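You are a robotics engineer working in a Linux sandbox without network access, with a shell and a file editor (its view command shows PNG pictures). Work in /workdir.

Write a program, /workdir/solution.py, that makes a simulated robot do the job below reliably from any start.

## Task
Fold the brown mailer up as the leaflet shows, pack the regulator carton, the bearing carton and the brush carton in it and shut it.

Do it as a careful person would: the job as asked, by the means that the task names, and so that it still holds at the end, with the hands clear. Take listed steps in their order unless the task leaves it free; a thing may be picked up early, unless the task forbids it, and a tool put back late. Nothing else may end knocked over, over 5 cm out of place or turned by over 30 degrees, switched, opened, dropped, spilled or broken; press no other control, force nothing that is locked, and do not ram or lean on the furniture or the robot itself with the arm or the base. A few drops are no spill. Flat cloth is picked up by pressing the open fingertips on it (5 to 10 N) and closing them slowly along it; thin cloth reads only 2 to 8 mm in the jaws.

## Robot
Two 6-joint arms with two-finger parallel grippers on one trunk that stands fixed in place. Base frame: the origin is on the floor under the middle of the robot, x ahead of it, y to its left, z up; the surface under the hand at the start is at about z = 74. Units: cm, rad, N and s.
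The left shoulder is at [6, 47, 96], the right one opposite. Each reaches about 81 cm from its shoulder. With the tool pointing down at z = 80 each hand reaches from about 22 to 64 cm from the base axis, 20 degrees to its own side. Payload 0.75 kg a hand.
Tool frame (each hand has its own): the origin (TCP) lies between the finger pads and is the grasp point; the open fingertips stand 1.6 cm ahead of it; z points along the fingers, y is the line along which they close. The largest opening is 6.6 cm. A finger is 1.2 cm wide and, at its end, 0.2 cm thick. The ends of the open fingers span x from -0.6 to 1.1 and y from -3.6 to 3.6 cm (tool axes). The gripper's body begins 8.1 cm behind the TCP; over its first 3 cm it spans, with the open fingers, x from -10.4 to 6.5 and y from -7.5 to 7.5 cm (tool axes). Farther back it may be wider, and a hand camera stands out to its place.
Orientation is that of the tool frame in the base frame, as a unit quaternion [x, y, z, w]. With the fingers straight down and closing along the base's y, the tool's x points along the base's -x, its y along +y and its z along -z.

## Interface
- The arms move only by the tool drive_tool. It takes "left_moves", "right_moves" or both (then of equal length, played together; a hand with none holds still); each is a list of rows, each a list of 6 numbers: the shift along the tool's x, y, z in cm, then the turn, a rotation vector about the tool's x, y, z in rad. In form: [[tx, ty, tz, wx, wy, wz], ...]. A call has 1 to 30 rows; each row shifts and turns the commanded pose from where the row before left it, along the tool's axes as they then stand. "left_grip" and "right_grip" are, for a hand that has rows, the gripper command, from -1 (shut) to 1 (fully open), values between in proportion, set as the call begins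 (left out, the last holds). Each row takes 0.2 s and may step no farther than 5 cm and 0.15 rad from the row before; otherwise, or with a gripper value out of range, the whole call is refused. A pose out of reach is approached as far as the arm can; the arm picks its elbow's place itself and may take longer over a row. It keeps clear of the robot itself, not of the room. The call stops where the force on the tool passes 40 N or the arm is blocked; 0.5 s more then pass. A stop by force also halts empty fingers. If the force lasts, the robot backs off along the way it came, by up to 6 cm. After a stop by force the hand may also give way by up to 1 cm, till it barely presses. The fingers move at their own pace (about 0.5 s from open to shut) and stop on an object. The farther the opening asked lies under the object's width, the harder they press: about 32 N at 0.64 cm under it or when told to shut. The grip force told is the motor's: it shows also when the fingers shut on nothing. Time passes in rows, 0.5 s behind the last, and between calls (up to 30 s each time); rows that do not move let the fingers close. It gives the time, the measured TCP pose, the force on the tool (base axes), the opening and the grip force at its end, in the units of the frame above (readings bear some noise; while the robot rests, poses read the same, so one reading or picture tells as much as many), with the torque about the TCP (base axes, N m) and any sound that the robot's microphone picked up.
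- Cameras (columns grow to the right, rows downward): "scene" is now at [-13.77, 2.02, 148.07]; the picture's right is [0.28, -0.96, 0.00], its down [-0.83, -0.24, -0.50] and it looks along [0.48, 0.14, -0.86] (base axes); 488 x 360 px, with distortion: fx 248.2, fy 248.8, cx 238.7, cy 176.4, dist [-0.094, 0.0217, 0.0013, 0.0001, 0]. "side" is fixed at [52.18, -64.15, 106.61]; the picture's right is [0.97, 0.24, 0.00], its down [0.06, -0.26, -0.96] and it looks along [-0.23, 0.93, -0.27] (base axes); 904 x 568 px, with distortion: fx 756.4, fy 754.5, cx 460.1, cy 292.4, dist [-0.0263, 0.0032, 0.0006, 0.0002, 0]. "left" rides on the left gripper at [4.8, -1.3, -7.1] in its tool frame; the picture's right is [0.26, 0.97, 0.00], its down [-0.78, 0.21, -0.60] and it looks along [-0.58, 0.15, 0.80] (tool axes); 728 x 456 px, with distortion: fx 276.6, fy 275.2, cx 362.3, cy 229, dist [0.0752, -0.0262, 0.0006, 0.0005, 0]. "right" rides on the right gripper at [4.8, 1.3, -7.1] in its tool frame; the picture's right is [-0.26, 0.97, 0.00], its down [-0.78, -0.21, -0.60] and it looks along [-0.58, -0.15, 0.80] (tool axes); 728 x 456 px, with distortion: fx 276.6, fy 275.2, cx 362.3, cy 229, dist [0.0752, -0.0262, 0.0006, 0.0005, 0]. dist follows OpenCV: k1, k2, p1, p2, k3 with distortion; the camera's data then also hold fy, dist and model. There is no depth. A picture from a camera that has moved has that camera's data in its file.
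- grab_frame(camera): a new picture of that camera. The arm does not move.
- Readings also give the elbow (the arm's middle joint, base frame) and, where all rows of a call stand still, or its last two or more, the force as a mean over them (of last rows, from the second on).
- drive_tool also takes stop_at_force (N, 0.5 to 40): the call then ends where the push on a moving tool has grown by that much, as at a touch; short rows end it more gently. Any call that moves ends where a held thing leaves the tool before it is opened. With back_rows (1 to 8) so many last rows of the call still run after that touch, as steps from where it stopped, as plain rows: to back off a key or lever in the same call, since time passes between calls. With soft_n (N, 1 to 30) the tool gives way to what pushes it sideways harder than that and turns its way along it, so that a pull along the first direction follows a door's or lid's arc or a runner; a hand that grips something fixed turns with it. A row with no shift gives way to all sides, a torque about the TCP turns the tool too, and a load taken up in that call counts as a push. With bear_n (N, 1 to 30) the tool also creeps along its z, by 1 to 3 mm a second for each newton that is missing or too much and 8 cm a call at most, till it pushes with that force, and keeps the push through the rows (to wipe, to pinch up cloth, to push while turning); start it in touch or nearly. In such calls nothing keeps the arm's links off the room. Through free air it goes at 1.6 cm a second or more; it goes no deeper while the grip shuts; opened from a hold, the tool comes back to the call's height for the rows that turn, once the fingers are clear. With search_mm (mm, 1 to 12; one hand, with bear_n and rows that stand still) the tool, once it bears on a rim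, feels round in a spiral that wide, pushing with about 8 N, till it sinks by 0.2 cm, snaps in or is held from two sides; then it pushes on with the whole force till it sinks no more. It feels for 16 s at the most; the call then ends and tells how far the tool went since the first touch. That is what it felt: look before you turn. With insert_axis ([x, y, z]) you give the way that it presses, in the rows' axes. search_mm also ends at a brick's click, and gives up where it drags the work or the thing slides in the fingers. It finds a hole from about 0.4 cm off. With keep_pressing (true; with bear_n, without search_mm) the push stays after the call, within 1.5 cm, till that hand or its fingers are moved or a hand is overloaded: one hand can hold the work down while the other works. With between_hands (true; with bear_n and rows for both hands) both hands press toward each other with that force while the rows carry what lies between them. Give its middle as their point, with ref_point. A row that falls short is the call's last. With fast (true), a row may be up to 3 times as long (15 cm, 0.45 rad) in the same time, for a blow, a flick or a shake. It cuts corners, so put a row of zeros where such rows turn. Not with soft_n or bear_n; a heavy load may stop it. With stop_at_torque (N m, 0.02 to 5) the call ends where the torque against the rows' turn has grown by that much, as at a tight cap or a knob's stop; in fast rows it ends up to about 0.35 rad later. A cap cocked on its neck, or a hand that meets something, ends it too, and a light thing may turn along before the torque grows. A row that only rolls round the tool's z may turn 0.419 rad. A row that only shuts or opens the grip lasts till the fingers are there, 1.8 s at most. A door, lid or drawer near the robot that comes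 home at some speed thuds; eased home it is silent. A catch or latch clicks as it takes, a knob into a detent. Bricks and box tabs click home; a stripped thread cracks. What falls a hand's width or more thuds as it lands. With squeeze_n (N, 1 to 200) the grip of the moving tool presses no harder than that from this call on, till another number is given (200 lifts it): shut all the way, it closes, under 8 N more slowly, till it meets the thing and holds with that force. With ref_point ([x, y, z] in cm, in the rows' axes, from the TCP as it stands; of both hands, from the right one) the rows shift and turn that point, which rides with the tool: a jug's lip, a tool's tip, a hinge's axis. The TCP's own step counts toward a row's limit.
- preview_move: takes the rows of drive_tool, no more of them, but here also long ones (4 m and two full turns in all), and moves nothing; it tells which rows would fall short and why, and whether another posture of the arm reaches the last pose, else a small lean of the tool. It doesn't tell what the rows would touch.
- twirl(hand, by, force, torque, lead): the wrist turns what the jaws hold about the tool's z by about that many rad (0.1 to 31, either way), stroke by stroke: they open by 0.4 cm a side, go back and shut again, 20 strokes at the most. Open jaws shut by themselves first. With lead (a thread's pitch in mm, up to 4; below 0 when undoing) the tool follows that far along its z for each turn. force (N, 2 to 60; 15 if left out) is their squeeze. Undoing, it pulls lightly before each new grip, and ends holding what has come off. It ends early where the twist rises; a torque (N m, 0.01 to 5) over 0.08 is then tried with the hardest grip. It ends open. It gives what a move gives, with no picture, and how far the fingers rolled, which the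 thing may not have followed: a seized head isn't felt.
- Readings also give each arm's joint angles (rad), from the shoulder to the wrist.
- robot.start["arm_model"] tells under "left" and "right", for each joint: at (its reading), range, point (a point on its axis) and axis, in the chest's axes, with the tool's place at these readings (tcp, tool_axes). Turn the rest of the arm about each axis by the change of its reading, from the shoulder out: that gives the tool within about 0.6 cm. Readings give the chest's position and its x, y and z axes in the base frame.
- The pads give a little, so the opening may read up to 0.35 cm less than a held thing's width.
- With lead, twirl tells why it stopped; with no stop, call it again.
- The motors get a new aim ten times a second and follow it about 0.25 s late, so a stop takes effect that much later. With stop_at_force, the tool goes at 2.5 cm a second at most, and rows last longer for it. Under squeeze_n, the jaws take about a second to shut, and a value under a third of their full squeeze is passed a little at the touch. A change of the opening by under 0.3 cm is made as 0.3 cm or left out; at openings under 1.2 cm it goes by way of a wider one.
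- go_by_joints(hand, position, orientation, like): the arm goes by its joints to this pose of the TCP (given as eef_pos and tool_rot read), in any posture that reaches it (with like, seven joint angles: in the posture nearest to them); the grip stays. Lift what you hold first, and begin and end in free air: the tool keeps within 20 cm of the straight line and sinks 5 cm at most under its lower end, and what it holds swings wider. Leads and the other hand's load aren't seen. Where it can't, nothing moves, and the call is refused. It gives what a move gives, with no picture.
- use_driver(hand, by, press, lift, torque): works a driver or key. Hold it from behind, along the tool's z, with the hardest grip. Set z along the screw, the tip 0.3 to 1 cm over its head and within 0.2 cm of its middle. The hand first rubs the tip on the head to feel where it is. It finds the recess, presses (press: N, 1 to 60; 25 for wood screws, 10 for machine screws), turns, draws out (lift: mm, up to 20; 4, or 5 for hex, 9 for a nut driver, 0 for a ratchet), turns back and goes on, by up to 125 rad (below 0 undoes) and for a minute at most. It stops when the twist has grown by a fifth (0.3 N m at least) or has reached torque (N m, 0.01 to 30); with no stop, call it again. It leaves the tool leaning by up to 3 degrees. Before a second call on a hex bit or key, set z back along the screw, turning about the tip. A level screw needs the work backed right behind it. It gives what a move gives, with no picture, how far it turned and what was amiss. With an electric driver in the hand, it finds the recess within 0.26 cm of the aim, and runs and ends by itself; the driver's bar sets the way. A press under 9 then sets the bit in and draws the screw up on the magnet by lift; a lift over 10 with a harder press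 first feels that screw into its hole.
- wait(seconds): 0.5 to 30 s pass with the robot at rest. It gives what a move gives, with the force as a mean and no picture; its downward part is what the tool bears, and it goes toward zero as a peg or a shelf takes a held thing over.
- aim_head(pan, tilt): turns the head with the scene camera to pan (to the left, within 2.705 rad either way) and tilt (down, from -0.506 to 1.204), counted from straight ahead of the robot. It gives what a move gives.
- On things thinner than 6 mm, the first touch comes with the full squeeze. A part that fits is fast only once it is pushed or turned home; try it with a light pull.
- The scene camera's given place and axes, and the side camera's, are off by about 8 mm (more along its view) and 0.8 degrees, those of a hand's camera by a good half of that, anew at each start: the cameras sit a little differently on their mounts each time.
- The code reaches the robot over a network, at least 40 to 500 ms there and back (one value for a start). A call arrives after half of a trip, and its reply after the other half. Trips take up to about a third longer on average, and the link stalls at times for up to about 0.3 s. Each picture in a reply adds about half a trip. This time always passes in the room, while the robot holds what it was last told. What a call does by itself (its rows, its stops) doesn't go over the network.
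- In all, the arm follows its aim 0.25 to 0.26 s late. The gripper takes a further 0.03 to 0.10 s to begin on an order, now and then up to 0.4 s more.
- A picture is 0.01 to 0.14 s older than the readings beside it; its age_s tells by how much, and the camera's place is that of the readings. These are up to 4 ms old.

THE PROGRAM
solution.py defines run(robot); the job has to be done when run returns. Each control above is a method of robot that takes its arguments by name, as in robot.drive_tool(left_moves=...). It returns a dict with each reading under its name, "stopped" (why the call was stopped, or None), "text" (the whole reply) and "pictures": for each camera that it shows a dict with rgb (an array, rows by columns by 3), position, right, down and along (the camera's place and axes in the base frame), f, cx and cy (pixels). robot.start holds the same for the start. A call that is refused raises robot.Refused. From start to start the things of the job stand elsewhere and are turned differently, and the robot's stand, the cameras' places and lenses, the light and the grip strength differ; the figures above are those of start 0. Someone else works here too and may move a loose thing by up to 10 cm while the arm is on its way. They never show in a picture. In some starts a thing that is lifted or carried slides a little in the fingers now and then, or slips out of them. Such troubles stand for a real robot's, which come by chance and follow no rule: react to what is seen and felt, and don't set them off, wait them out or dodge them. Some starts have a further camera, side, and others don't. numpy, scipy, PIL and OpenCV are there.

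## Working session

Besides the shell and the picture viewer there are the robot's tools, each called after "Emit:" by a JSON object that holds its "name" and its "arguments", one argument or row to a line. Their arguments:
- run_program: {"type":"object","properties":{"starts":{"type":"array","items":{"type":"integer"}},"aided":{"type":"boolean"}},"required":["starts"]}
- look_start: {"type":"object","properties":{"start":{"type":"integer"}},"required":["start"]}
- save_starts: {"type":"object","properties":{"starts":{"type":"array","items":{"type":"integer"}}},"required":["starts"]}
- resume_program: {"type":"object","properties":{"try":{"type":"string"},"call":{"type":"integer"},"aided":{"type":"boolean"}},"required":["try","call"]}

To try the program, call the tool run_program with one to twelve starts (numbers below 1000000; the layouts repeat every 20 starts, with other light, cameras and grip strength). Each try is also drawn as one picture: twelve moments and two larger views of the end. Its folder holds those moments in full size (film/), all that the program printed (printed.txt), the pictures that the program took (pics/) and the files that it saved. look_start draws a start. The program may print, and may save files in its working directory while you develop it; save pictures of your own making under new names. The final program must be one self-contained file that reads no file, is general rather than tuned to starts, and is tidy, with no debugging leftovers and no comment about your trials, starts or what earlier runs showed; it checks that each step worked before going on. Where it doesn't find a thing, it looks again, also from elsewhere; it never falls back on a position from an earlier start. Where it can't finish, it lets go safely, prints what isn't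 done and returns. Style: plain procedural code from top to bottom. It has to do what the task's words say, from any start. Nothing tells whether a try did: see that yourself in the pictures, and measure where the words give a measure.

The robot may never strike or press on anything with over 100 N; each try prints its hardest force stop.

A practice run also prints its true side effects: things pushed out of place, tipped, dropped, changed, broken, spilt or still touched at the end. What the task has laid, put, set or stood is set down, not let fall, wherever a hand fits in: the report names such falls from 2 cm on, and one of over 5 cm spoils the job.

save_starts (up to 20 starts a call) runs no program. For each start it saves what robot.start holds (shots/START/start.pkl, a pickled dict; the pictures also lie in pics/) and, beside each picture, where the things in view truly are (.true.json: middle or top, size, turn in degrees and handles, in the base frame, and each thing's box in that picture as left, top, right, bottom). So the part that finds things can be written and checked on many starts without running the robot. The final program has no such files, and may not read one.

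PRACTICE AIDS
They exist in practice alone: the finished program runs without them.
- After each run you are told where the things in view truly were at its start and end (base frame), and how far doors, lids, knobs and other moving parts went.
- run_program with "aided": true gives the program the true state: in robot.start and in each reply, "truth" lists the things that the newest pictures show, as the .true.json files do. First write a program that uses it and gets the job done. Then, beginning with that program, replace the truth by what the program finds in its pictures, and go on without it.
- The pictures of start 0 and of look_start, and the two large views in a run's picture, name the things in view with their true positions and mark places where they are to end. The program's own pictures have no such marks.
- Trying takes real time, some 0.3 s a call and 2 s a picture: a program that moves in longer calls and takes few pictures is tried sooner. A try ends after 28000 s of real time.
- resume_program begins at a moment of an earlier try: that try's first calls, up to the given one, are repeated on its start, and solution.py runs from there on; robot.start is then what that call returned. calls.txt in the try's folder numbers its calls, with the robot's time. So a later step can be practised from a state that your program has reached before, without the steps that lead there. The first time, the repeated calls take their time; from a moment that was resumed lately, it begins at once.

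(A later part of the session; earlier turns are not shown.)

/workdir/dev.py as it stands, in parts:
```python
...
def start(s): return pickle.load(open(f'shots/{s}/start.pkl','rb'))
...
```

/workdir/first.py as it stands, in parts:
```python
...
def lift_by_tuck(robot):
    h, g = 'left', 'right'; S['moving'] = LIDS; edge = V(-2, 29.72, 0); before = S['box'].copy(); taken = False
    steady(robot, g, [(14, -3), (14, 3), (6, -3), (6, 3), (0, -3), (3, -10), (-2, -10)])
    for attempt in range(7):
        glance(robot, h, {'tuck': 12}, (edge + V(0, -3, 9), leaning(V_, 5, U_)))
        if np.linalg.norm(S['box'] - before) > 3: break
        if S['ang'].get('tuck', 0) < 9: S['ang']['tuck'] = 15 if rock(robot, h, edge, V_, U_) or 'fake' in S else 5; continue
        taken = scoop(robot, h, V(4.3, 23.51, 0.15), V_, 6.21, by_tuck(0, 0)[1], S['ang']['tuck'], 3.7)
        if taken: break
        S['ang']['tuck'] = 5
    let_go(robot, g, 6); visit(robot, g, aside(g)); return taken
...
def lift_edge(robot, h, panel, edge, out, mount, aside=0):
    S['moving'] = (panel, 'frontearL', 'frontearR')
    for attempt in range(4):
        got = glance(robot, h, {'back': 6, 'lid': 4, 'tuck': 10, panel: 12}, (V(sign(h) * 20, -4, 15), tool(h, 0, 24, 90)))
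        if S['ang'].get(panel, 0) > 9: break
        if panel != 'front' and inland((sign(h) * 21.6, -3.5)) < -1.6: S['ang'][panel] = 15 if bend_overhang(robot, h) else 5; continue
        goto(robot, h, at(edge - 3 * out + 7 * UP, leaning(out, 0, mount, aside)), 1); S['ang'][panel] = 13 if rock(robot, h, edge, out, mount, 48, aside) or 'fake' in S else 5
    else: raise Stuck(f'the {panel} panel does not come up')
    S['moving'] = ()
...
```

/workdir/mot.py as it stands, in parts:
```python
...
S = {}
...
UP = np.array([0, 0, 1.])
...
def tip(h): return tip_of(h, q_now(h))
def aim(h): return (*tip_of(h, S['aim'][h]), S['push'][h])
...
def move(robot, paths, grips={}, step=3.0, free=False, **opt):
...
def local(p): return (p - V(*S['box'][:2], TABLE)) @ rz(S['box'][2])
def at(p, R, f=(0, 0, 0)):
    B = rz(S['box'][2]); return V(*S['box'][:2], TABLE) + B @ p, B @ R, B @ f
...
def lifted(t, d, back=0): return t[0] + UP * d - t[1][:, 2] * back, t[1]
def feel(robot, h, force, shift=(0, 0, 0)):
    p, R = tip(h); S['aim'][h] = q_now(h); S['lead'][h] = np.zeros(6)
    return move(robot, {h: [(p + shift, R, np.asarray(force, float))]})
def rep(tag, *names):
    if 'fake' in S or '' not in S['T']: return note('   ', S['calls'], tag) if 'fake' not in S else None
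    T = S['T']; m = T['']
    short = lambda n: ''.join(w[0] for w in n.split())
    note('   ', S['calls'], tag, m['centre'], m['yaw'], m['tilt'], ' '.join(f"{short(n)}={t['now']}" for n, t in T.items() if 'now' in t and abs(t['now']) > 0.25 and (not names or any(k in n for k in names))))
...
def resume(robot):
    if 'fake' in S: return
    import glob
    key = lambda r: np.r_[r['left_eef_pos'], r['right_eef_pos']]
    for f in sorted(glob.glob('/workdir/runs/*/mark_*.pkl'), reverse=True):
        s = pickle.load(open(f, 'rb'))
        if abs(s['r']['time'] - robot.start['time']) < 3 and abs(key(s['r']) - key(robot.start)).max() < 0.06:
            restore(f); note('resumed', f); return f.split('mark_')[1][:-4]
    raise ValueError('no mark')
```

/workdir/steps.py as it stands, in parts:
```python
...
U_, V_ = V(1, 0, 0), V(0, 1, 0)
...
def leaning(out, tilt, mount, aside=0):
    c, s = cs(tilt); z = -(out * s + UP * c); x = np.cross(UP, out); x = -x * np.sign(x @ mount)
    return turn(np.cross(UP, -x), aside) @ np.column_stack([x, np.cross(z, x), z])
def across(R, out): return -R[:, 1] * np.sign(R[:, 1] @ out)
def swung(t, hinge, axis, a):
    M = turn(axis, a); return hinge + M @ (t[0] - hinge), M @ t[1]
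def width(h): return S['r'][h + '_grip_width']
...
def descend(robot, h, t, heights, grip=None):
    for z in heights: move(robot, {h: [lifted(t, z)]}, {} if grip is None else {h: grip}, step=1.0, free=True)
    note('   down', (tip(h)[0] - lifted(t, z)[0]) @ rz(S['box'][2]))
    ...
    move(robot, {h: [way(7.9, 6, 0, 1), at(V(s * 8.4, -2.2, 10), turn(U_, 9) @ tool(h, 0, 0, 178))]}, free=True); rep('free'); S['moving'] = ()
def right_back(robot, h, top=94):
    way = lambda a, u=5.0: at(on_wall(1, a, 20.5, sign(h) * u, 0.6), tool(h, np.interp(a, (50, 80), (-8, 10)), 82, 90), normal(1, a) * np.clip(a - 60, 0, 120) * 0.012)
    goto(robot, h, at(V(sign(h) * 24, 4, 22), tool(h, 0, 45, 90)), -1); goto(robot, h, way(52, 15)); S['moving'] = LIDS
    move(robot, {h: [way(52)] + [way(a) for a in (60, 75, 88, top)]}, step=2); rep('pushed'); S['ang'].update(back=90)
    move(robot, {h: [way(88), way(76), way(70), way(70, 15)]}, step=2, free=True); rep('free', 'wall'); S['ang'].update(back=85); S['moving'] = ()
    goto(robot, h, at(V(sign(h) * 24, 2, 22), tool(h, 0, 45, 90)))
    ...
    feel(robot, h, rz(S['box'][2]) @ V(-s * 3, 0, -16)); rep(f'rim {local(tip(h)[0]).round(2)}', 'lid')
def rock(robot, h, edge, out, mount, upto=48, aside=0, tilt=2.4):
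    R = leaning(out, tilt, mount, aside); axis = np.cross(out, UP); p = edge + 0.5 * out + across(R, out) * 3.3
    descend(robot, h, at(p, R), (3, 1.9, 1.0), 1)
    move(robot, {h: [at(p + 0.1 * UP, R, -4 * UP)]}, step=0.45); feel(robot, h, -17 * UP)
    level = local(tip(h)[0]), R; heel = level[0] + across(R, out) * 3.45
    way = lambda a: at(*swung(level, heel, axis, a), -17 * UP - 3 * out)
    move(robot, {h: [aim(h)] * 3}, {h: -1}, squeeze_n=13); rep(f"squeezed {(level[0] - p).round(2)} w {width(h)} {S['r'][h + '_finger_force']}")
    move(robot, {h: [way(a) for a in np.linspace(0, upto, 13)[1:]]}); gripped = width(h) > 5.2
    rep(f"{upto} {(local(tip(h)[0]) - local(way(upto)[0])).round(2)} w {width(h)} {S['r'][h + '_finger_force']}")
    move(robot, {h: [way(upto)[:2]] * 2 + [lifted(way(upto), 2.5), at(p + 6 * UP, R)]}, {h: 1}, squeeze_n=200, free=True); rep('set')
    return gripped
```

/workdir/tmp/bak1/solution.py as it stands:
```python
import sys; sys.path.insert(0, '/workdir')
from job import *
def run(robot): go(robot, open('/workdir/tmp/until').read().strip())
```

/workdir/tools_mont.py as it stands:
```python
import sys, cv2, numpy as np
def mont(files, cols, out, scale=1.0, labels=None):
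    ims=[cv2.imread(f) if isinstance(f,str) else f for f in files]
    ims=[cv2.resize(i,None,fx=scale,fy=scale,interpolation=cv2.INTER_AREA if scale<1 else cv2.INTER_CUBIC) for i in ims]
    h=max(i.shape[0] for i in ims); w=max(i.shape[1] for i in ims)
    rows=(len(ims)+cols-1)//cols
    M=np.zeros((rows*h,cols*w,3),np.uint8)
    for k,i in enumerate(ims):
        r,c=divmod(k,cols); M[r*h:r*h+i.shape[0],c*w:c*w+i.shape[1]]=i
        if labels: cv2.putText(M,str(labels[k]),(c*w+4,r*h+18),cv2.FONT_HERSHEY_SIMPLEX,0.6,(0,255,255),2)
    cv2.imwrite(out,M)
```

```bash
cd /workdir && python lg.py 061_start2 "g0:rb" | cut -c1-150; grep -n "MARK\|calls" runs/061_start4/log.txt | head; grep -c . runs/061_start4/calls.txt; sed -n 24,28p runs/061_start4/calls.txt; sed -n 55,58p runs/061_start4/calls.txt; sed -n 79,82p runs/061_start4/calls.txt
```

```text
MARK g0 127 t 257.1 bent 0
 view 23 right n137/1.0 wrong=0.5 back=51.3 innerR=2.1 [38.86 8.71 -91.84] err [0.06 0.41 0.16]
 132 under @38.8,8.3,74.1 -92/0 bw=52 tf=13 rlw=3
 134 pinch 0.26 @38.8,8.8,74.2 -92/0 rwt=10 riw=13
 135 bent rwt=13 riw=34
 136 set @38.9,9.9,74.2 -93/0 riw=12
 view 24 right n146/1.0 wrong=0.9 back=46.9 innerR=11.8 [38.9 10.13 -92.44] err [0. 0.23 0.56]
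 view 25 left n111/1.0 wrong=0.5 back=46.4 innerL=0.7 [38.83 10.09 -92.36] err [-0.07 0.19 0.64]
 147 squeezed [-0.17 -0.13 0.12] w 6.14 12.7 
 148 48 [0.39 -0.01 0.22] w 6.14 12.3 bw=47 liw=47
 149 set liw=14
 view 26 left n118/1.0 wrong=0.5 back=46.2 innerL=12.1 [38.83 10.2 -92.47] err [-0.17 0.2 0.53]
 view 27 left n119/1.0 wrong=0.4 back=46.5 front=0.9 [38.86 10.19 -92.46] err [-0.14 0.19 0.54]
 161 squeezed [-0.04 -0.11 0.23] w 5.55 12.1 
 162 48 [0.06 0.33 0.32] w 5.51 11.7 fw=47
 163 set fw=14
 view 28 left n110/1.0 wrong=0.6 back=46.2 front=14.7 [38.71 10.25 -92.35] err [-0.09 0.25 0.65]
MARK g 166 t 351.3 bent 0
 view 29 right n146/1.0 wrong=0.5 back=45.8 front=13.4 [38.79 10.3 -92.37] err [-0.01 0.3 0.63]
 view 30 left n100/1.0 wrong=0.3 back=46.2 [38.74 10.15 -92.31] err [-0.06 0.15 0.69]
 177 152 bw=140 lbe=-5 rbe=-5 rwt=2
 179 14 139 [-4.2 0.7 4.2] F [11.0, -2.8, 10.5] bw=145 lbe=-16 rbe=-16
 180 22 142 [-4.2 0.5 4.1] F [13.2, -3.3, 13.9] lbe=-21 rbe=-21
 181 28 144 [-4.2 0.3 3.9] F [17.6, -5.4, 17.4] bw=149 lbe=-27 rbe=-27
 182 31 147 [-4.2 0.1 3.7] F [17.0, -5.1, 23.8] @38.7,10.0,74.1 -92/0 lbe=-33 rbe=-33
 183 31 149 [-4.2 -0. 3.4] F [16.0, -3.7, 21.6] bw=153 lbe=-42 rbe=-42
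 184 31 152 [-4.2 -0.2 3.1] F [16.7, -6.9, 17.2] bw=156 lbe=-54 rbe=-54
 184 top 
 185 free @38.5,10.0,74.2 -91/0 bw=92 lbe=-32 rbe=-32
MARK d 186 t 387.5 bent 0
 view 31 left n113/1.0 wrong=0.2 back=91.6 front=13.0 backearL=-32.4 [38.42 10.13 -91.14] err [-0.08 0.13 -0.14]
 195 40 @38.6,10.0,74.2 -92/0 fw=42
 196 110 fw=99
 197 free fw=48
 199 150 fw=136
 201 14 141 [4.2 -1. 4.1] F [-5.9, -2.8, 3.8] fw=143 rfe=-13 lfe=-13
 202 22 141 [4.1 -0.9 4.] F [-7.7, -4.6, 5.4] 
 203 28 142 [4.1 -0.7 3.9] F [-10.2, -4.8, 10.4] rfe=-17 lfe=-17
 204 31 144 [4.1 -0.6 3.7] F [-12.0, -5.8, 13.6] fw=147 rfe=-21 lfe=-21
 204 top 
 205 free fw=84 rfe=-9 lfe=-9
MARK f 205 t 430.1 bent 0
 view 32 left n113/1.0 wrong=0.2 back=90.2 front=83.8 backearL=-32.5 frontearL=-8.8 [38.46 10.2 -91.67] err [-0.14 0.2 0.33]
 211 30 lbe=18
 212 90 lbe=84
 213 135 bw=78 lbe=142
 214 160 lbe=172
 215 free lbe=88
 218 30 fw=90 lfe=21
 219 90 lfe=84
 220 135 fw=76 lfe=135
 221 160 fw=70 lfe=164
 222 free lfe=84
MARK e2 222 t 471.4 bent 0
 view 33 left n137/1.0 wrong=0.3 back=78.4 front=69.4 [38.49 10.39 -91.77] err [-0.11 0.39 0.23]
 228 held 0.18 @38.4,10.0,74.2 -91/0 fw=91
 229 pressed 
 view 34 right n118/1.0 wrong=1.7 back=80.2 backearR=-32.0 frontearR=-9.3 [38.62 10.29 -91.39] err [0.22 0.29 -0.39]
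 235 30 bw=87 rbe=17
 236 90 rbe=81
 237 135 bw=70 rbe=138
 238 160 bw=60 rbe=160
 239 free rbe=82
 242 30 rfe=21
 243 90 rfe=89
 244 135 rfe=146
245 r aim [4.72 -4.78 2.9] err [0.33 1.23 0.37] F [6. 1. 4.] w 0.0
 245 160 rfe=165
 246 free rfe=85
MARK e4 246 t 526.5 bent 0
 view 35 right n142/0.9 wrong=0.4 back=66.5 innerR=14.3 [38.53 10.09 -91.45] err [0.13 0.09 0.55]
 252 scooped bw=66 rwt=10 riw=60
 253 astride row=3 riw=66
 254 pinch 0.18 [16.3 -1.3 4.2] riw=74
 255 90 @38.4,10.0,74.2 -92/0 rfe=89 rbe=88 row=87 rwt=-3 riw=7
 257 free rfe=86 rbe=82 row=40 rwt=1 riw=31
 260 pushed bw=92 l=3
 261 free 
MARK rb 262 t 569.2 bent 0
16:MARK v 26 t 70.3 bent 0
32:MARK c 57 t 135.9 bent 0
33:MARK sh 57 t 135.9 bent 0
47:MARK k0 81 t 197.8 bent 0
60:MARK g0 110 t 261.9 bent 0
185
24 65.5 s drive_tool
25 66.1 s grab_frame
26 70.3 s drive_tool
27 71.8 s drive_tool
28 73.2 s drive_tool
55 125.2 s drive_tool
56 132.3 s drive_tool
57 135.9 s drive_tool
58 142.3 s drive_tool
79 189.1 s drive_tool
80 191.2 s drive_tool
81 197.8 s drive_tool
82 200.0 s drive_tool
```

```bash
cd /workdir && python - <<'E'
s=open('mot.py').read()
s=s.replace("abs(key(s['r']) - key(robot.start)).max() < 0.06","abs(key(s['r']) - key(robot.start)).max() < 0.45")
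open('mot.py','w').write(s)
E
cat solution.py; python lg.py 061_start4 "g0:" | cut -c1-170 | tail -32
```

```text
import sys; sys.path.insert(0, "/workdir")
from trial import run
 115 under @39.5,8.1,74.1 -90/0 bw=54 tf=13 rlw=4
 117 pinch 0.26 @39.5,8.5,74.2 -91/0 rwt=10 riw=13
 118 bent riw=36
 119 set @39.5,9.4,74.1 -91/0 rwt=1 riw=15
 view 23 right n152/1.0 wrong=1.8 back=48.4 innerR=15.3 [39.11 9.27 -90.86] err [-0.39 -0.13 0.14]
 view 24 left n114/1.0 wrong=0.3 back=48.3 innerL=0.2 [39.08 9.15 -90.92] err [-0.42 -0.25 0.08]
 130 squeezed [-0.13 -0.05 0.13] w 6.15 11.8 
 131 48 [0.32 0.03 0.26] w 6.14 11.8 bw=49 liw=47
 132 set liw=15
 view 25 left n126/1.0 wrong=0.3 back=48.2 innerL=12.9 [39.08 9.2 -90.94] err [-0.42 -0.2 0.06]
 view 26 left n124/1.0 wrong=0.3 back=48.2 front=0.3 [39.09 9.18 -90.92] err [-0.41 -0.22 0.08]
 144 squeezed [0.06 -0.08 0.17] w 5.7 12.7 
145 l aim [-2.94 -8.8 2.92] err [-0.96 0.51 -1.63] F [-4. -4. 2.] w 0.09
 145 48 [-0.96 0.51 -1.63] w 0.09 0.1 
 146 set 
 view 27 left n121/1.0 wrong=0.4 back=47.6 front=-0.2 [38.96 9.21 -91.02] err [-0.34 -0.19 -0.02]
 157 squeezed [-0.08 -0.25 0.2] w 5.59 10.9 
158 l aim [-3.08 -8.97 2.95] err [-1.12 0.5 -1.53] F [-2. -2. 1.] w 0.0
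 158 48 [-1.12 0.5 -1.53] w 0.0 0.9 @39.2,9.5,74.1 -91/0 
 159 set 
 view 28 left n119/1.0 wrong=0.2 back=47.0 front=-0.5 [38.84 9.26 -90.98] err [-0.36 -0.24 0.02]
 170 squeezed [0.09 -0.01 0.18] w 5.75 12.3 
171 l aim [-2.91 -8.73 2.93] err [-0.92 0.73 -1.36] F [-3. -4. 2.] w 1.17
 171 48 [-0.92 0.73 -1.36] w 1.17 0.1 
 172 set 
 view 29 left n125/1.0 wrong=0.3 back=47.1 front=-0.1 [38.78 9.3 -91.05] err [-0.32 -0.2 -0.05]
 183 squeezed [0.09 -0.12 0.16] w 5.85 12.3 
184 l aim [-2.91 -8.84 2.9] err [-0.91 0.68 -1.45] F [-1. -2. 0.] w 1.05
 184 48 [-0.91 0.68 -1.45] w 1.05 0.1 
 185 set 
FAILED [(stage_D, 19), (lift_edges, 159), (lift_edge, 154)] Stuck(the front panel does not come up)
```

Emit:
{"name": "resume_program", "arguments": {
  "try": "runs/061_start4",
  "call": 110,
  "aided": true
}}

```text
start 4: the program ran to its end; ended at 449 s after 80 calls; force stops 0; side effects: none; picture: runs/064_start4/film.png
truly, at the start (base frame, cm): brown mailer middle [34.0, 11.1, 74.1], turned -37.0 degrees; regulator carton middle [57.8, -4.1, 75.0], turned 32.0 degrees; brown mailer inside top [34.3, 11.4, 74.3], turned -37.0 degrees; bearing carton middle [66.3, 16.4, 74.8], turned 69.0 degrees; brush carton middle [62.5, 7.0, 74.8], turned 99.0 degrees; brown mailer right front ear middle [37.5, -2.7, 74.1], turned to -0.0 degrees (shut 90.0, open 0.0); brown mailer front wall middle [28.6, 3.8, 74.1], turned to -0.0 degrees (shut 90.0, open 0.0); brown mailer right outer wall middle [43.9, 3.7, 74.1], turned to -0.0 degrees (shut 90.0, open 0.0); brown mailer right wall top middle [46.9, 1.4, 74.1], turned to 0.0 degrees (shut 90.0, open 0.0); brown mailer right inner wall middle [49.9, -0.8, 74.1], turned to 0.0 degrees (shut 90.0,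 open 0.0); brown mailer back wall middle [39.5, 18.4, 74.1], turned to -0.0 degrees (shut 90.0, open 0.0); brown mailer left back ear middle [30.5, 24.8, 74.1], turned to 0.0 degrees (shut 90.0, open 0.0); brown mailer lid middle [44.8, 25.5, 74.1], turned to -0.0 degrees (shut 90.0, open 0.0); brown mailer left lid wing middle [36.6, 31.6, 74.1], turned to 0.0 degrees (shut 90.0, open 0.0); brown mailer left outer wall middle [24.2, 18.4, 74.1], turned to -0.0 degrees (shut 90.0, open 0.0); brown mailer right back ear middle [48.2, 11.7, 74.1], turned to 0.0 degrees (shut 90.0, open 0.0)
truly, at the end (base frame, cm): brown mailer middle [39.6, 7.6, 74.2], turned -89.0 degrees; regulator carton middle [56.4, -7.2, 75.0], turned 67.0 degrees; brown mailer inside top [40.0, 7.6, 74.3], turned -89.0 degrees; bearing carton middle [66.3, 16.4, 74.8], turned 69.0 degrees; brush carton middle [62.5, 7.0, 74.8], turned 99.0 degrees; brown mailer left inner wall middle [39.2, 27.4, 74.2], turned to 0.5 degrees (shut 90.0, open 0.0); brown mailer left wall top middle [39.3, 23.7, 74.2], turned to -0.5 degrees (shut 90.0, open 0.0); brown mailer left outer wall middle [39.3, 19.9, 74.2], turned to -0.0 degrees (shut 90.0, open 0.0); brown mailer left front ear middle [30.4, 18.4, 74.4], turned to 1.3 degrees (shut 90.0, open 0.0); brown mailer left back ear middle [47.3, 18.8, 76.5], turned to -0.0 degrees (shut 90.0, open 0.0); brown mailer right inner wall middle [40.1, -12.2, 74.2], turned to 0.1 degrees (shut 90.0, open 0.0); brown mailer left lid wing middle [53.7, 18.1, 83.0], turned to 0.1 degrees (shut 90.0, open 0.0); brown mailer right wall top middle [40.0, -8.5, 74.2], turned to 0.5 degrees (shut 90.0, open 0.0); brown mailer right outer wall middle [39.9, -4.7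, 74.2], turned to 0.0 degrees (shut 90.0, open 0.0); brown mailer right back ear middle [47.8, -3.3, 76.5], turned to 0.2 degrees (shut 90.0, open 0.0); brown mailer right lid wing middle [54.0, -2.4, 83.1], turned to 3.6 degrees (shut 90.0, open 0.0)
truly, parts that move: brown mailer right front ear turns from 90 (shut) to 0 (open) degrees: -0 at the start, -0 to 0.8 on the way, 0.8 at the end; brown mailer front wall turns from 90 (shut) to 0 (open) degrees: -0 at the start, -0 to 3.4 on the way, 3.1 at the end; brown mailer right outer wall turns from 90 (shut) to 0 (open) degrees: -0 at the start, -0 to 0.4 on the way, 0 at the end; brown mailer right wall top turns from 90 (shut) to 0 (open) degrees: 0 at the start, 0 to 1.1 on the way, 0.5 at the end; brown mailer right inner wall turns from 90 (shut) to 0 (open) degrees: 0 at the start, 0 to 0.1 on the way, 0.1 at the end; brown mailer back wall turns from 90 (shut) to 0 (open) degrees: -0 at the start, -0 to 53.3 on the way, 46 at the end; brown mailer left back ear turns from 90 (shut) to 0 (open) degrees: 0 at the start, 0 to 0 on the way, -0 at the end; brown mailer lid turns from 90 (shut) to 0 (open) degrees: -0 at the start, -0 to 0.9 on the way, 0.9 at the end
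```

```bash
cd /workdir && python lg.py 064 | cut -c1-170
```

```text
resumed /workdir/runs/061_start4/mark_g0.pkl
 view 22 left n114/1.0 wrong=1.0 back=53.0 front=1.0 [39.06 7.91 -90.36] err [-0.44 -0.19 -0.36]
probe 9 tilt 8.11 z 0.64 M 0.67 F [-1.5, 1.9, 16.4]
probe 7 tilt 6.14 z 0.53 M 0.48 F [-3.6, 6.2, 16.3]
probe 5 tilt 4.15 z 0.38 M 0.49 F [-3.5, 5.9, 15.0]
probe 3.5 tilt 2.6 z 0.29 M 0.48 F [-3.9, 5.6, 17.2]
probe 2 tilt 1.6 z 0.34 M -0.66 F [-5.2, 6.9, 18.9]
probe 0.5 tilt 0.06 z 0.43 M -0.71 F [-4.6, 7.3, 20.5]
probe -1 tilt -1.69 z 0.5 M -0.62 F [-5.1, 6.3, 17.8]
probe -3 tilt -3.59 z 0.63 M -0.69 F [-5.7, 8.5, 19.9]
probe -5 tilt -5.42 z 0.75 M -0.64 F [-4.8, 7.2, 18.2]
probe -1 tilt -1.72 z 0.52 M -0.21 F [1.1, -2.1, 7.5]
probe 2 tilt 1.32 z 0.36 M -0.24 F [-0.5, -1.6, 8.7]
probe 5 tilt 4.37 z 0.41 M 0.56 F [-0.1, -0.8, 12.1]
probe 9 tilt 8.44 z 0.66 M 0.66 F [-1.4, 0.5, 15.6]
tilt 0.8
 139 squeezed [-0.17 -0.01 0.32] w 5.8 11.3 @39.5,8.1,74.2 -90/0 bw=53 tf=13 rlw=4
140 l aim [-3.17 -8.65 2.95] err [-0.93 0.51 -1.48] F [-2. -3. 2.] w 1.68
 140 48 [-0.93 0.51 -1.48] w 1.68 0.0 @39.3,8.2,74.1 -91/0 fw=3 bw=49
 141 set @39.4,8.2,74.1 -90/0 
 view 23 left n108/1.0 wrong=1.2 back=48.3 front=3.4 [38.99 7.97 -90.41] err [-0.41 -0.23 -0.41]
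tilt 4.0
 152 squeezed [-0.17 -0.18 0.12] w 4.69 12.4 @39.0,8.2,74.2 -89/1 
153 l aim [-3.17 -8.98 2.99] err [-1.15 0.48 -1.63] F [-3. -4. 1.] w 0.37
 153 48 [-1.15 0.48 -1.63] w 0.37 0.1 @39.0,8.3,74.1 -90/0 
 154 set @39.9,7.4,74.1 -89/0 bw=46
 view 24 left n133/1.0 wrong=1.3 back=46.2 front=3.5 [39.48 7.34 -89.04] err [-0.42 -0.06 -0.04]
tilt 5.5
165 l aim [-3.16 -9.86 0.48] err [0.08 -1.31 -0.16] F [-4. -7. 17.] w 3.16
 165 squeezed [-0.16 -0.12 0.17] w 3.16 13.1 @39.6,7.5,74.2 -88/0 fw=0
166 l aim [-3.16 -8.99 3.14] err [-1.29 0.61 -1.76] F [-4. -4. 2.] w 0.0
 166 48 [-1.29 0.61 -1.76] w 0.0 0.1 @39.6,7.6,74.1 -89/0 fw=3
 167 set 
 view 25 left n124/1.0 wrong=1.2 back=45.8 front=3.3 [39.23 7.49 -88.57] err [-0.37 -0.11 0.43]
probe 9 tilt 8.5 z 0.62 M 1.01 F [-4.9, 3.5, 25.3]
probe 7 tilt 6.58 z 0.52 M 0.49 F [-4.3, 2.9, 16.8]
probe 5 tilt 4.45 z 0.38 M 0.55 F [-5.2, 1.5, 14.3]
probe 3.5 tilt 2.91 z 0.29 M 0.48 F [-4.4, 2.3, 14.6]
probe 2 tilt 1.58 z 0.3 M -0.74 F [-8.1, 4.6, 20.0]
probe 0.5 tilt 0.27 z 0.38 M -0.68 F [-7.6, 4.5, 20.0]
probe -1 tilt -1.23 z 0.45 M -0.68 F [-7.3, 4.3, 20.3]
probe -3 tilt -3.38 z 0.59 M -0.72 F [-7.0, 4.3, 20.3]
probe -5 tilt -5.34 z 0.69 M -0.66 F [-7.3, 3.9, 19.9]
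probe -1 tilt -1.36 z 0.51 M -0.14 F [2.6, -1.4, 6.2]
probe 2 tilt 1.47 z 0.31 M -0.15 F [3.3, -1.1, 6.5]
probe 5 tilt 4.51 z 0.4 M 0.6 F [-2.2, 0.7, 14.3]
probe 9 tilt 8.73 z 0.65 M 0.67 F [-0.2, 1.1, 15.9]
```

```bash
cd /workdir && for d in runs/05[1-9]* runs/06[01]*; do [ -f $d/log.txt ] && grep -A1 -E "squeezed \[" $d/log.txt | grep -v "^--" | sed -E "s/\[[0-9]+\.[0-9]+, .*//; s/ +/ /g" | grep -v " aim " | paste - - | sed "s|^|${d#runs/} |" ; done | cut -c1-150
```

```text
051_start0  97 squeezed [-0.18 -0.22 0.13] w 5.07 11.0 	 98 48 [-0.05 0.13 0.1 ] w 5.07 12.8 
051_start0  107 squeezed [-0.06 -0.14 0.13] w 5.71 12.8 	 108 48 [ 0.09 -0.33 -0.28] w 5.63 10.7 
051_start0  151 squeezed [ 0.15 -0.07 0.09] w 5.6 11.8 	 152 48 [-0.33 0. 0.35] w 5.57 10.4 
051_start0  164 squeezed [-0.06 -0.12 0.1 ] w 6.22 11.5 	 165 48 [ 0.35 -0.01 0.21] w 6.19 10.7 
051_start0  178 squeezed [ 0.02 -0.18 0.13] w 5.68 10.7 	 179 48 [-0.08 0.56 0.32] w 5.66 12.0 
051_start10  44 squeezed [0.01 0.04 0.13] w 5.74 12.3 	 45 48 [-0.3 0.07 0.27] w 5.74 11.2 
051_start10  67 squeezed [-0.04 -0.19 0.07] w 5.78 10.8 	 68 48 [-0.06 -0.07 -0.12] w 5.65 12.2 
051_start10  113 squeezed [-0.17 -0.12 0.09] w 5.88 11.9 	 114 48 [0.3 0.04 0.31] w 5.87 10.6 
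051_start10  127 squeezed [-0.15 -0.09 0.05] w 5.92 11.6 	 128 48 [0.04 0.47 0.24] w 5.91 11.4 
059_start0  125 squeezed [-0.01 -0.08 0.09] w 5.96 11.9 	 126 48 [ 0.1 -0.24 -0.18] w 5.94 11.7 
059_start0  181 squeezed [ 0.23 -0.03 0.09] w 5.68 11.6 	 182 48 [-0.46 -0.06 0.31] w 5.66 11.3 
059_start0  194 squeezed [-0.13 -0.13 0.1 ] w 5.82 10.4 	 195 48 [0.23 0.04 0.36] w 5.8 11.9 
059_start0  208 squeezed [-0.1 -0.09 0.1 ] w 5.82 10.8 	 209 48 [-0.05 0.53 0.28] w 5.8 12.7 
059_start4  49 squeezed [-0.04 -0.21 0.16] w 5.19 12.0 	 59 squeezed [ 0.05 -0.06 0.14] w 5.63 14.0 
059_start4  60 48 [ 0.03 -0.06 -0.09] w 5.59 13.1 	 108 squeezed [ 0.22 -0.29 -0.66] w 0.0 5.4 
059_start4  119 squeezed [ 0.69 -0.4 -0.95] w 0.0 11.0 	 130 squeezed [ 0.62 -0.36 -0.95] w 0.0 10.3 
059_start4  141 squeezed [ 0.44 -0.17 -0.69] w 0.0 6.0 	FAILED [('stage_D', 19), ('lift_edges', 143), ('lift_edge', 139), ('rock', 231), ('move', 69),
061_start2  86 squeezed [-0.11 -0.05 0.05] w 5.96 11.2 	 87 48 [ 0.08 -0.19 -0.2 ] w 5.88 11.0 
061_start2  147 squeezed [-0.17 -0.13 0.12] w 6.14 12.7 	 148 48 [ 0.39 -0.01 0.22] w 6.14 12.3 
061_start2  161 squeezed [-0.04 -0.11 0.23] w 5.55 12.1 	 162 48 [0.06 0.33 0.32] w 5.51 11.7 
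061_start4  69 squeezed [-0.19 -0.15 0.13] w 5.34 11.0 	 70 48 [0.01 0.12 0.04] w 5.32 13.8 
061_start4  130 squeezed [-0.13 -0.05 0.13] w 6.15 11.8 	 131 48 [0.32 0.03 0.26] w 6.14 11.8 
061_start4  144 squeezed [ 0.06 -0.08 0.17] w 5.7 12.7 	 157 squeezed [-0.08 -0.25 0.2 ] w 5.59 10.9 
061_start4  170 squeezed [ 0.09 -0.01 0.18] w 5.75 12.3 	 183 squeezed [ 0.09 -0.12 0.16] w 5.85 12.3 
```

```bash
cd /workdir && python - <<'E'
s=open('steps.py').read()
i=s.index("def rock(")
s=s[:i]+'''def rock(robot, h, edge, out, length, mount, aside=0):
    span = min(6.33, length - 0.2); gripped = False; edge = edge + (span - 6.1) * 0.6 * out * (span > 6.2)
    for tilt, heights in ((2.2, (3, 1.9, 1.0)), (1.7, (1.0, 0.8)), (1.2, (1.0, 0.8))):
        R = leaning(out, tilt, mount, aside); p = edge + (6.6 - span) * out + across(R, out) * 3.3
        descend(robot, h, at(p, R), heights, 1)
        move(robot, {h: [at(p + 0.1 * UP, R, -4 * UP)]}, step=0.45); feel(robot, h, -17 * UP)
        move(robot, {h: [aim(h)] * 3}, {h: -1}, squeeze_n=13); level = local(tip(h)[0]), R; w = width(h)
        rep(f"squeezed {(level[0] - p).round(2)} w {w} {S['r'][h + '_finger_force']}")
        edge = edge + out * ((level[0] - edge) @ out + w / 2)
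        if not 3 < w < length - 0.85 or tilt < 1.5: break
        move(robot, {h: [aim(h)] * 2}, {h: 1}, squeeze_n=200); move(robot, {h: [tip(h), lifted(tip(h), 1.2)]}, free=True)
    if w > 4.5:
        way = lambda a: at(*swung(level, edge - length * out + UP * level[0][2], np.cross(out, UP), a), -17 * UP - 3 * out)
        move(robot, {h: [way(a) for a in np.linspace(0, 48, 13)[1:]]}); gripped = width(h) > w - 0.5
        rep(f"48 {(local(tip(h)[0]) - local(way(48)[0])).round(2)} w {width(h)} {S['r'][h + '_finger_force']}")
    move(robot, {h: [aim(h)[:2]] * 2 + [lifted(aim(h), 2.5), at(p + 6 * UP, R)]}, {h: 1}, squeeze_n=200, free=True); rep('set')
    return gripped
'''
s=s.replace("def right_back(robot, h, top=94):","def right_back(robot, h, top=88):")
s=s.replace("for a in (60, 75, 88, top)]}, step=2); rep('pushed')","for a in (60, 75, 82)]}, step=2); move(robot, {h: [way(top)]}, step=0.6); rep('pushed')")
s=s.replace("[way(88), way(76), way(70), way(70, 15)]","[way(82), way(76), way(70), way(70, 15)]")
open('steps.py','w').write(s)
s=open('first.py').read()
s=s.replace("rock(robot, h, edge, V_, U_)","rock(robot, h, edge, V_, 6.21, U_)")
s=s.replace("rock(robot, h, edge, out, mount, 48, aside)","rock(robot, h, edge, out, 6.9 if panel == 'front' else 6.78, mount, aside)")
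open('first.py','w').write(s)
E
grep -n "rock(" *.py | cut -c1-160
```

```text
first.py:91:        if S['ang'].get('tuck', 0) < 9: S['ang']['tuck'] = 15 if rock(robot, h, edge, V_, 6.21, U_) or 'fake' in S else 5; continue
first.py:153:        goto(robot, h, at(edge - 3 * out + 7 * UP, leaning(out, 0, mount, aside)), 1); S['ang'][panel] = 13 if rock(robot, h, edge, out, 6.9 if pan
steps.py:226:def rock(robot, h, edge, out, length, mount, aside=0):
trial.py:21:                if rock(robot, h, edge, out, mount, 48, 0, tilt): break
```

```bash
cd /workdir && python lg.py 061_start2 "rb:" | cut -c1-140 | head -48; python lg.py 059_start0 "box:" | grep -v " view\| route" | cut -c1-130 | tail -88 | awk 'NR%1==0' | grep -E "tuck|squeezed|back w|MARK|rim|pressed|free|open|up|miss" | head -50
```

```text
MARK rb 262 t 569.2 bent 0
 264 first [6.8 -0.3 10.6] [3. -2. 3.] @39.0,10.6,74.2 -88/0 fw=90 rfe=89 bw=92 lbe=88 lfe=84 rbe=87 liw=15 row=83 rwt=7 riw=51
 265 iron 6 [6.1 -1.1 9.1] [2. -2. 5.] rbe=91 row=90 rwt=12 riw=68
 266 iron 29 [5.8 -1.2 8.6] [1. 3. 30.] bw=71 rbe=95 rwt=60 riw=37
 267 iron 27 [5.4 -1.2 7.9] [-0. 0. 25.] riw=41
 268 iron 24 [5.3 -1.2 7.6] [0. -1. 23.] riw=53
 269 free rwt=31 riw=33
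 272 first w 6.59 0.0 [12.3 -2.6 7.9] rbe=82 row=61 rwt=41 riw=44
 273 flat w 6.59 0.1 [6.8 -2.3 5.7] rbe=89 row=88 rwt=50 riw=55
 274 5.7 w 5.66 0.2 [6.3 -2.3 5.3] rwt=54 riw=59
 275 4.8 w 4.77 1.5 [6.3 -2.3 3.9] rbe=93 rwt=47 riw=85
276 r aim [7. -2.47 2.23] err [-0.57 0.29 1.21] F [7. -5. 11.] w 4.14
 276 4.0 w 4.14 3.9 [6.4 -2.2 3.4] rwt=41 riw=100
277 r aim [7.4 -2.46 1.6] err [-0.69 0.31 1.75] F [11. -6. 17.] w 3.63
 277 3.2 w 3.63 15.7 [6.7 -2.2 3.3] rbe=90 rwt=38 riw=108
278 r aim [8.4 -2.42 4.05] err [-1.07 -1.06 -0.62] F [-13. 3. -5.] w 3.15
 278 shut w 3.15 23.6 [7.3 -3.5 3.4] @38.3,9.9,74.2 -93/0 riw=112
279 r aim [8.4 -2.42 4.05] err [-1.06 -1.08 -0.6] F [-13. 4. -7.] w 3.15
 279 wait w 3.15 23.4 [7.3 -3.5 3.4] 
280 r aim [8.4 -2.42 4.05] err [-1.07 -1.23 -0.35] F [-10. 2. -4.] w 3.48
 280 eased w 3.48 8.5 [7.3 -3.6 3.7] riw=109
281 r aim [8.4 -2.42 3.55] err [-1.03 -1.23 0.17] F [-2. -3. 14.] w 3.4
 281 down w 3.4 6.9 [7.4 -3.6 3.7] 
282 r aim [8.4 -2.42 3.05] err [-1.04 -1.21 0.61] F [2. -5. 20.] w 3.4
 282 down w 3.4 6.9 [7.4 -3.6 3.7] 
283 r aim [8.4 -2.42 2.55] err [-1.06 -1.11 0.87] F [2. -4. 21.] w 3.51
 283 down w 3.51 9.8 [7.3 -3.5 3.4] 
284 r aim [8.4 -2.42 2.2] err [-1.2 -0.98 0.53] F [-0. -2. 6.] w 3.85
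 284 opened w 3.85 13.9 [7.2 -3.4 2.7] @38.2,9.7,74.1 -94/0 
285 r aim [8.4 -2.2 10.] err [0.24 0.16 -1.54] F [6. -4. -0.] w 3.59 stopped in row 4 (right hand): the held thing left the tool; the comman
 285 free @38.1,9.3,74.3 -94/1 rbe=82 tf=11 rlw=20 row=68 rwt=34 riw=69
 288 first [6.7 -0.5 10.7] [3. -2. 2.] rfe=86 bw=74 rbe=74 row=49
 289 iron 6 [6.2 -1. 9.2] [2. -1. 5.] rbe=78 rwt=36 riw=78
 290 iron 29 [5.7 -1. 9.] [9. -3. 38.] rbe=88 rwt=46 riw=69
291 r aim [5.7 -0.76 7.98] err [-0.19 -0.31 1.5] F [0. 0. 1.] w 0.0 stopped in row 2 (right hand): the force on the tool passed its limit at
 291 iron 27 [5.5 -1.1 9.5] [0. 0. 1.] rbe=83 row=53 rwt=36 riw=74
 292 iron 24 [5.1 -1. 8.2] [-5. 1. 28.] rbe=87 rwt=27 riw=87
 293 free riw=59
 296 first w 6.59 0.1 [12.3 -2.6 7.8] rbe=77 rwt=33 riw=69
 297 flat w 6.59 0.3 [7. -2.2 5.7] rfe=89 bw=77 rbe=120 row=82 riw=74
 298 5.7 w 5.81 2.5 [6.5 -2.1 5.5] bw=81 rbe=134 row=90 rwt=29 riw=78
299 r aim [6.59 -2.48 3.35] err [-0.4 0.69 2.22] F [15. -7. 19.] w 5.51
 299 4.8 w 5.51 19.0 [6.2 -1.8 5.6] @38.2,9.7,74.1 -94/0 rfe=146 rwt=18 riw=90
300 r aim [7. -2.47 2.23] err [-0.88 0.73 3.48] F [19. -10. 29.] w 5.44
 300 4.0 w 5.44 26.1 [6.1 -1.7 5.7] rfe=150
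301 r aim [7.4 -2.46 1.6] err [-1.29 0.74 4.15] F [22. -13. 30.] w 5.44
 301 3.2 w 5.44 26.3 [6.1 -1.7 5.7] 
 302 shut w 2.96 25.9 [8.1 -2.4 6.8] @37.7,9.1,74.2 -95/0 rfe=109 rbe=121 rwt=-1 riw=109
MARK box 380 t 725.3
MARK m 389 t 742.8
 pick regulator miss [-0.07 0.11 -0.2] w 5.12 (hand, right) (lean, 22) (mount, -1) (tilt, 0)
 pick regulator miss [0.13 0.09 0.15] w 5.12 (hand, right) (lean, 0) (mount, -1) (tilt, 0)
 pick bearing miss [0.29 -0.29 0.54] w 4.51 (hand, left) (lean, 30) (mount, -1) (tilt, 0)
 pick bearing miss [-0.22 0.08 -0.24] w 4.51 (hand, left) (lean, 0) (mount, -1) (tilt, 0)
 pick brush miss [-0.1 0.14 -0.1] w 3.7 (hand, left) (lean, 22) (mount, 1) (tilt, 0)
 pick brush miss [-0.1 -0.01 -0.07] w 3.5 (hand, left) (lean, 0) (mount, -1) (tilt, 0)
MARK n 500 t 957.8
 510 tuck 0.2 tf=14
MARK t 513 t 988.0
 523 squeezed w 1.01 0.9 [3.3 5.3 13.2] rlw=172
 524 back w 6.61 0.0 [9.2 4.4 13.2] rlw=89
 529 tuck 0.2 
 530 left tuck l=-0
 541 squeezed w 1.01 0.1 [-3.2 5.3 13.3] @32.8,1.9,74.2 -92/0 llw=171
 542 back w 6.61 0.1 [-9.2 4.3 13.3] llw=88
MARK w2 543 t 1049.3
 549 left tuck 
 552 [-10.7 -0.9 8.9] miss [0.2 -0.1 0.1] F [-2.8, 2.1, 2.4] 
 553 [-8.4 -0.9 8.3] miss [0. -0.1 -0.] F [-1.6, 1.2, 2.1] 
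 554 [-8.3 -0.9 8.] miss [-0. -0.1 -0.] F [-2.0, 1.0, 1.4] 
 556 rim [-8.33 -0.88 7.56] 
MARK bs 556 t 1070.3
 559 [-0.1 -1.2 18.3] miss [0.1 -0.2 -0.1] F [1.0, 0.4, 2.2] 
 560 [-0.1 -1.6 17.1] miss [0.1 -0. -0.] F [1.8, 1.1, 2.0] tf=50
 561 [-0.1 -1.8 16.1] miss [0.1 0.1 -0.1] F [-0.4, 0.5, 2.7] tf=63
 562 [-0.1 -2. 14.8] miss [0.1 0.3 -0.1] F [0.0, 1.3, 2.7] l=38 tf=76
 563 [-0.2 -2. 13.6] miss [0.2 0.4 -0.1] F [-1.2, 1.0, 4.5] l=43 tf=89
 564 [-0.1 -1.9 12.6] miss [0.1 0.3 -0.1] F [-1.7, 2.1, 3.9] l=48 tf=100
 565 [-0.2 -1.8 11.5] miss [0.2 0.1 0.1] F [-1.8, 1.8, 4.4] l=54 tf=110
 566 [-0.1 -2.3 10.6] miss [0.1 0.1 0.] F [-0.1, 6.5, 0.5] l=61
 567 [-0.1 -2.7 9.6] miss [0.1 0.1 -0.] F [-1.3, 4.9, 2.6] l=68
 568 [-0.2 -3. 9.4] miss [0.2 -0.1 -0.9] F [-1.4, -1.3, 0.6] tf=106
 569 up 
 570 open 
 574 pressed [0.4 -4.4 7.1] [-0.5, -3.7, 22.8] 
 575 free 
MARK z 578 t 1101.5
```

```bash
cd /workdir && cat runs/*/log.txt runs/*/printed.txt runs/*/calls.txt 2>/dev/null | grep -oE "(stopped|short by|Refused|refused).*" | sed -E 's/[0-9.]+/N/g' | sort | uniq -c | sort -rn | cut -c1-330 | head -14; python - <<'E'
import pickle
s=pickle.load(open('shots/0/start.pkl','rb')); print([k for k in s if not k.startswith(('left','right'))], s.get('head pan, tilt'))
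import glob
for f in sorted(glob.glob('runs/*/mark_*.pkl')):
    t=pickle.load(open(f,'rb'))['r']
    if t.get('stopped'): print(f, t['stopped'], '||', [l for l in t['text'].split('\n') if 'stop' in l])
E
cat dev.py; cat tmp/all2.sh; nproc
```

```text
     11 stopped in row N (right hand): the force on the tool passed its limit at N N (the readings are from after the stop); the commanded pose is now the measured one
     11 stopped in row N (right hand): the force on the tool passed its limit at N N (the readings are from after the
     10 stopped in row N (left hand): the force on the tool passed its limit at N N (the readings are from after the 
      6 stopped in row N (right hand): the held thing left the tool; the commanded pose is now the measured one
      5 stopped in row N (right hand): the force on the tool changed by as much as was asked; the 
      5 short by N cm and N rad)']
      4 stopped in row N (right hand): the force on the tool changed by as much as was asked; the
      4 short by N cm and N rad)"]
      3 stopped', 'text', 'taken', 'truth', 'pictures']
      3 stopped in row N (left hand): the force on the tool changed by as much as was asked; the 
      2 stopped in row N (left hand): the force on the tool passed its limit at N N (the readings are from after the stop); the commanded pose is now the measured one
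      2 stopped in row N (left hand): the force on the tool changed by as much as was asked; the c
      2 stopped in row N (left hand): the arm was blocked; the commanded pose is now the measured one
      2 short by N cm and N rad; no clear posture reaches the last pose from here)
['stopped', 'text', 'time', 'chest position', 'chest axes', 'head pan, tilt', 'pictures', 'arm_model'] [0.284, 1.044]
runs/007_start10/mark_a.pkl stopped in row 10 (right hand): the force on the tool changed by as much as was asked; the commanded pose now lies on the row's line, as far along as the tool got || ["stopped in row 10 (right hand): the force on the tool changed by as much as was asked; the commanded pose now lies on the row's line, as far along as the tool got"]
runs/050_start0/mark_g0.pkl stopped in row 6 (left hand): the arm was blocked (forearm on something outside); the commanded pose is now the measured one || ['stops so far: 1', 'stopped in row 6 (left hand): the arm was blocked (forearm on something outside); the commanded pose is now the measured one']
runs/051_start10/mark_box.pkl stopped in row 6 (left hand): the arm was blocked; the commanded pose is now the measured one || ['stops so far: 5, the hardest at 50 N', 'stopped in row 6 (left hand): the arm was blocked; the commanded pose is now the measured one']
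import json,glob,pickle,numpy as np,cv2
from tools_mont import mont
def project(cam,P):
    P=np.asarray(P,float)-np.asarray(cam['position'])
    x=P@np.asarray(cam['right']); y=P@np.asarray(cam['down']); z=P@np.asarray(cam['along'])
    z=np.where(z>1e-3,z,np.nan)
    x=x/z;y=y/z;r2=x*x+y*y
    k1,k2,p1,p2,k3=cam['dist']
    r2=np.where(r2<2.9,r2,np.nan)
    g=1+k1*r2+k2*r2*r2+k3*r2**3
    xd=x*g+2*p1*x*y+p2*(r2+2*x*x); yd=y*g+p1*(r2+2*y*y)+2*p2*x*y
    return np.stack([cam['f']*xd+cam['cx'],cam['fy']*yd+cam['cy']],-1)
def loadcam(png):
    c=json.load(open(png[:-4]+'.json')); c['rgb']=cv2.imread(png)[:,:,::-1].copy(); return c
def truth(s):
    T={}
    for f in glob.glob(f'shots/{s}/pics/*.true.json'):
        for t in json.load(open(f))['things']: T[t['name']]=t
    return T
def start(s): return pickle.load(open(f'shots/{s}/start.pkl','rb'))
def warp(cam,G):
    uv=np.nan_to_num(project(cam,G),nan=-10).astype(np.float32)
    return cv2.remap(cam['rgb'],uv[...,0],uv[...,1],cv2.INTER_LINEAR)
for n in "$@"; do echo $n; done | xargs -P 4 -I{} sh -c 'python dry.py {} > tmp/dry_{}.txt 2>&1'
for n in "$@"; do echo "== $n: $(grep -v '^   ' tmp/dry_$n.txt | tr '\n' ' ' | cut -c1-330)"; done
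2
```

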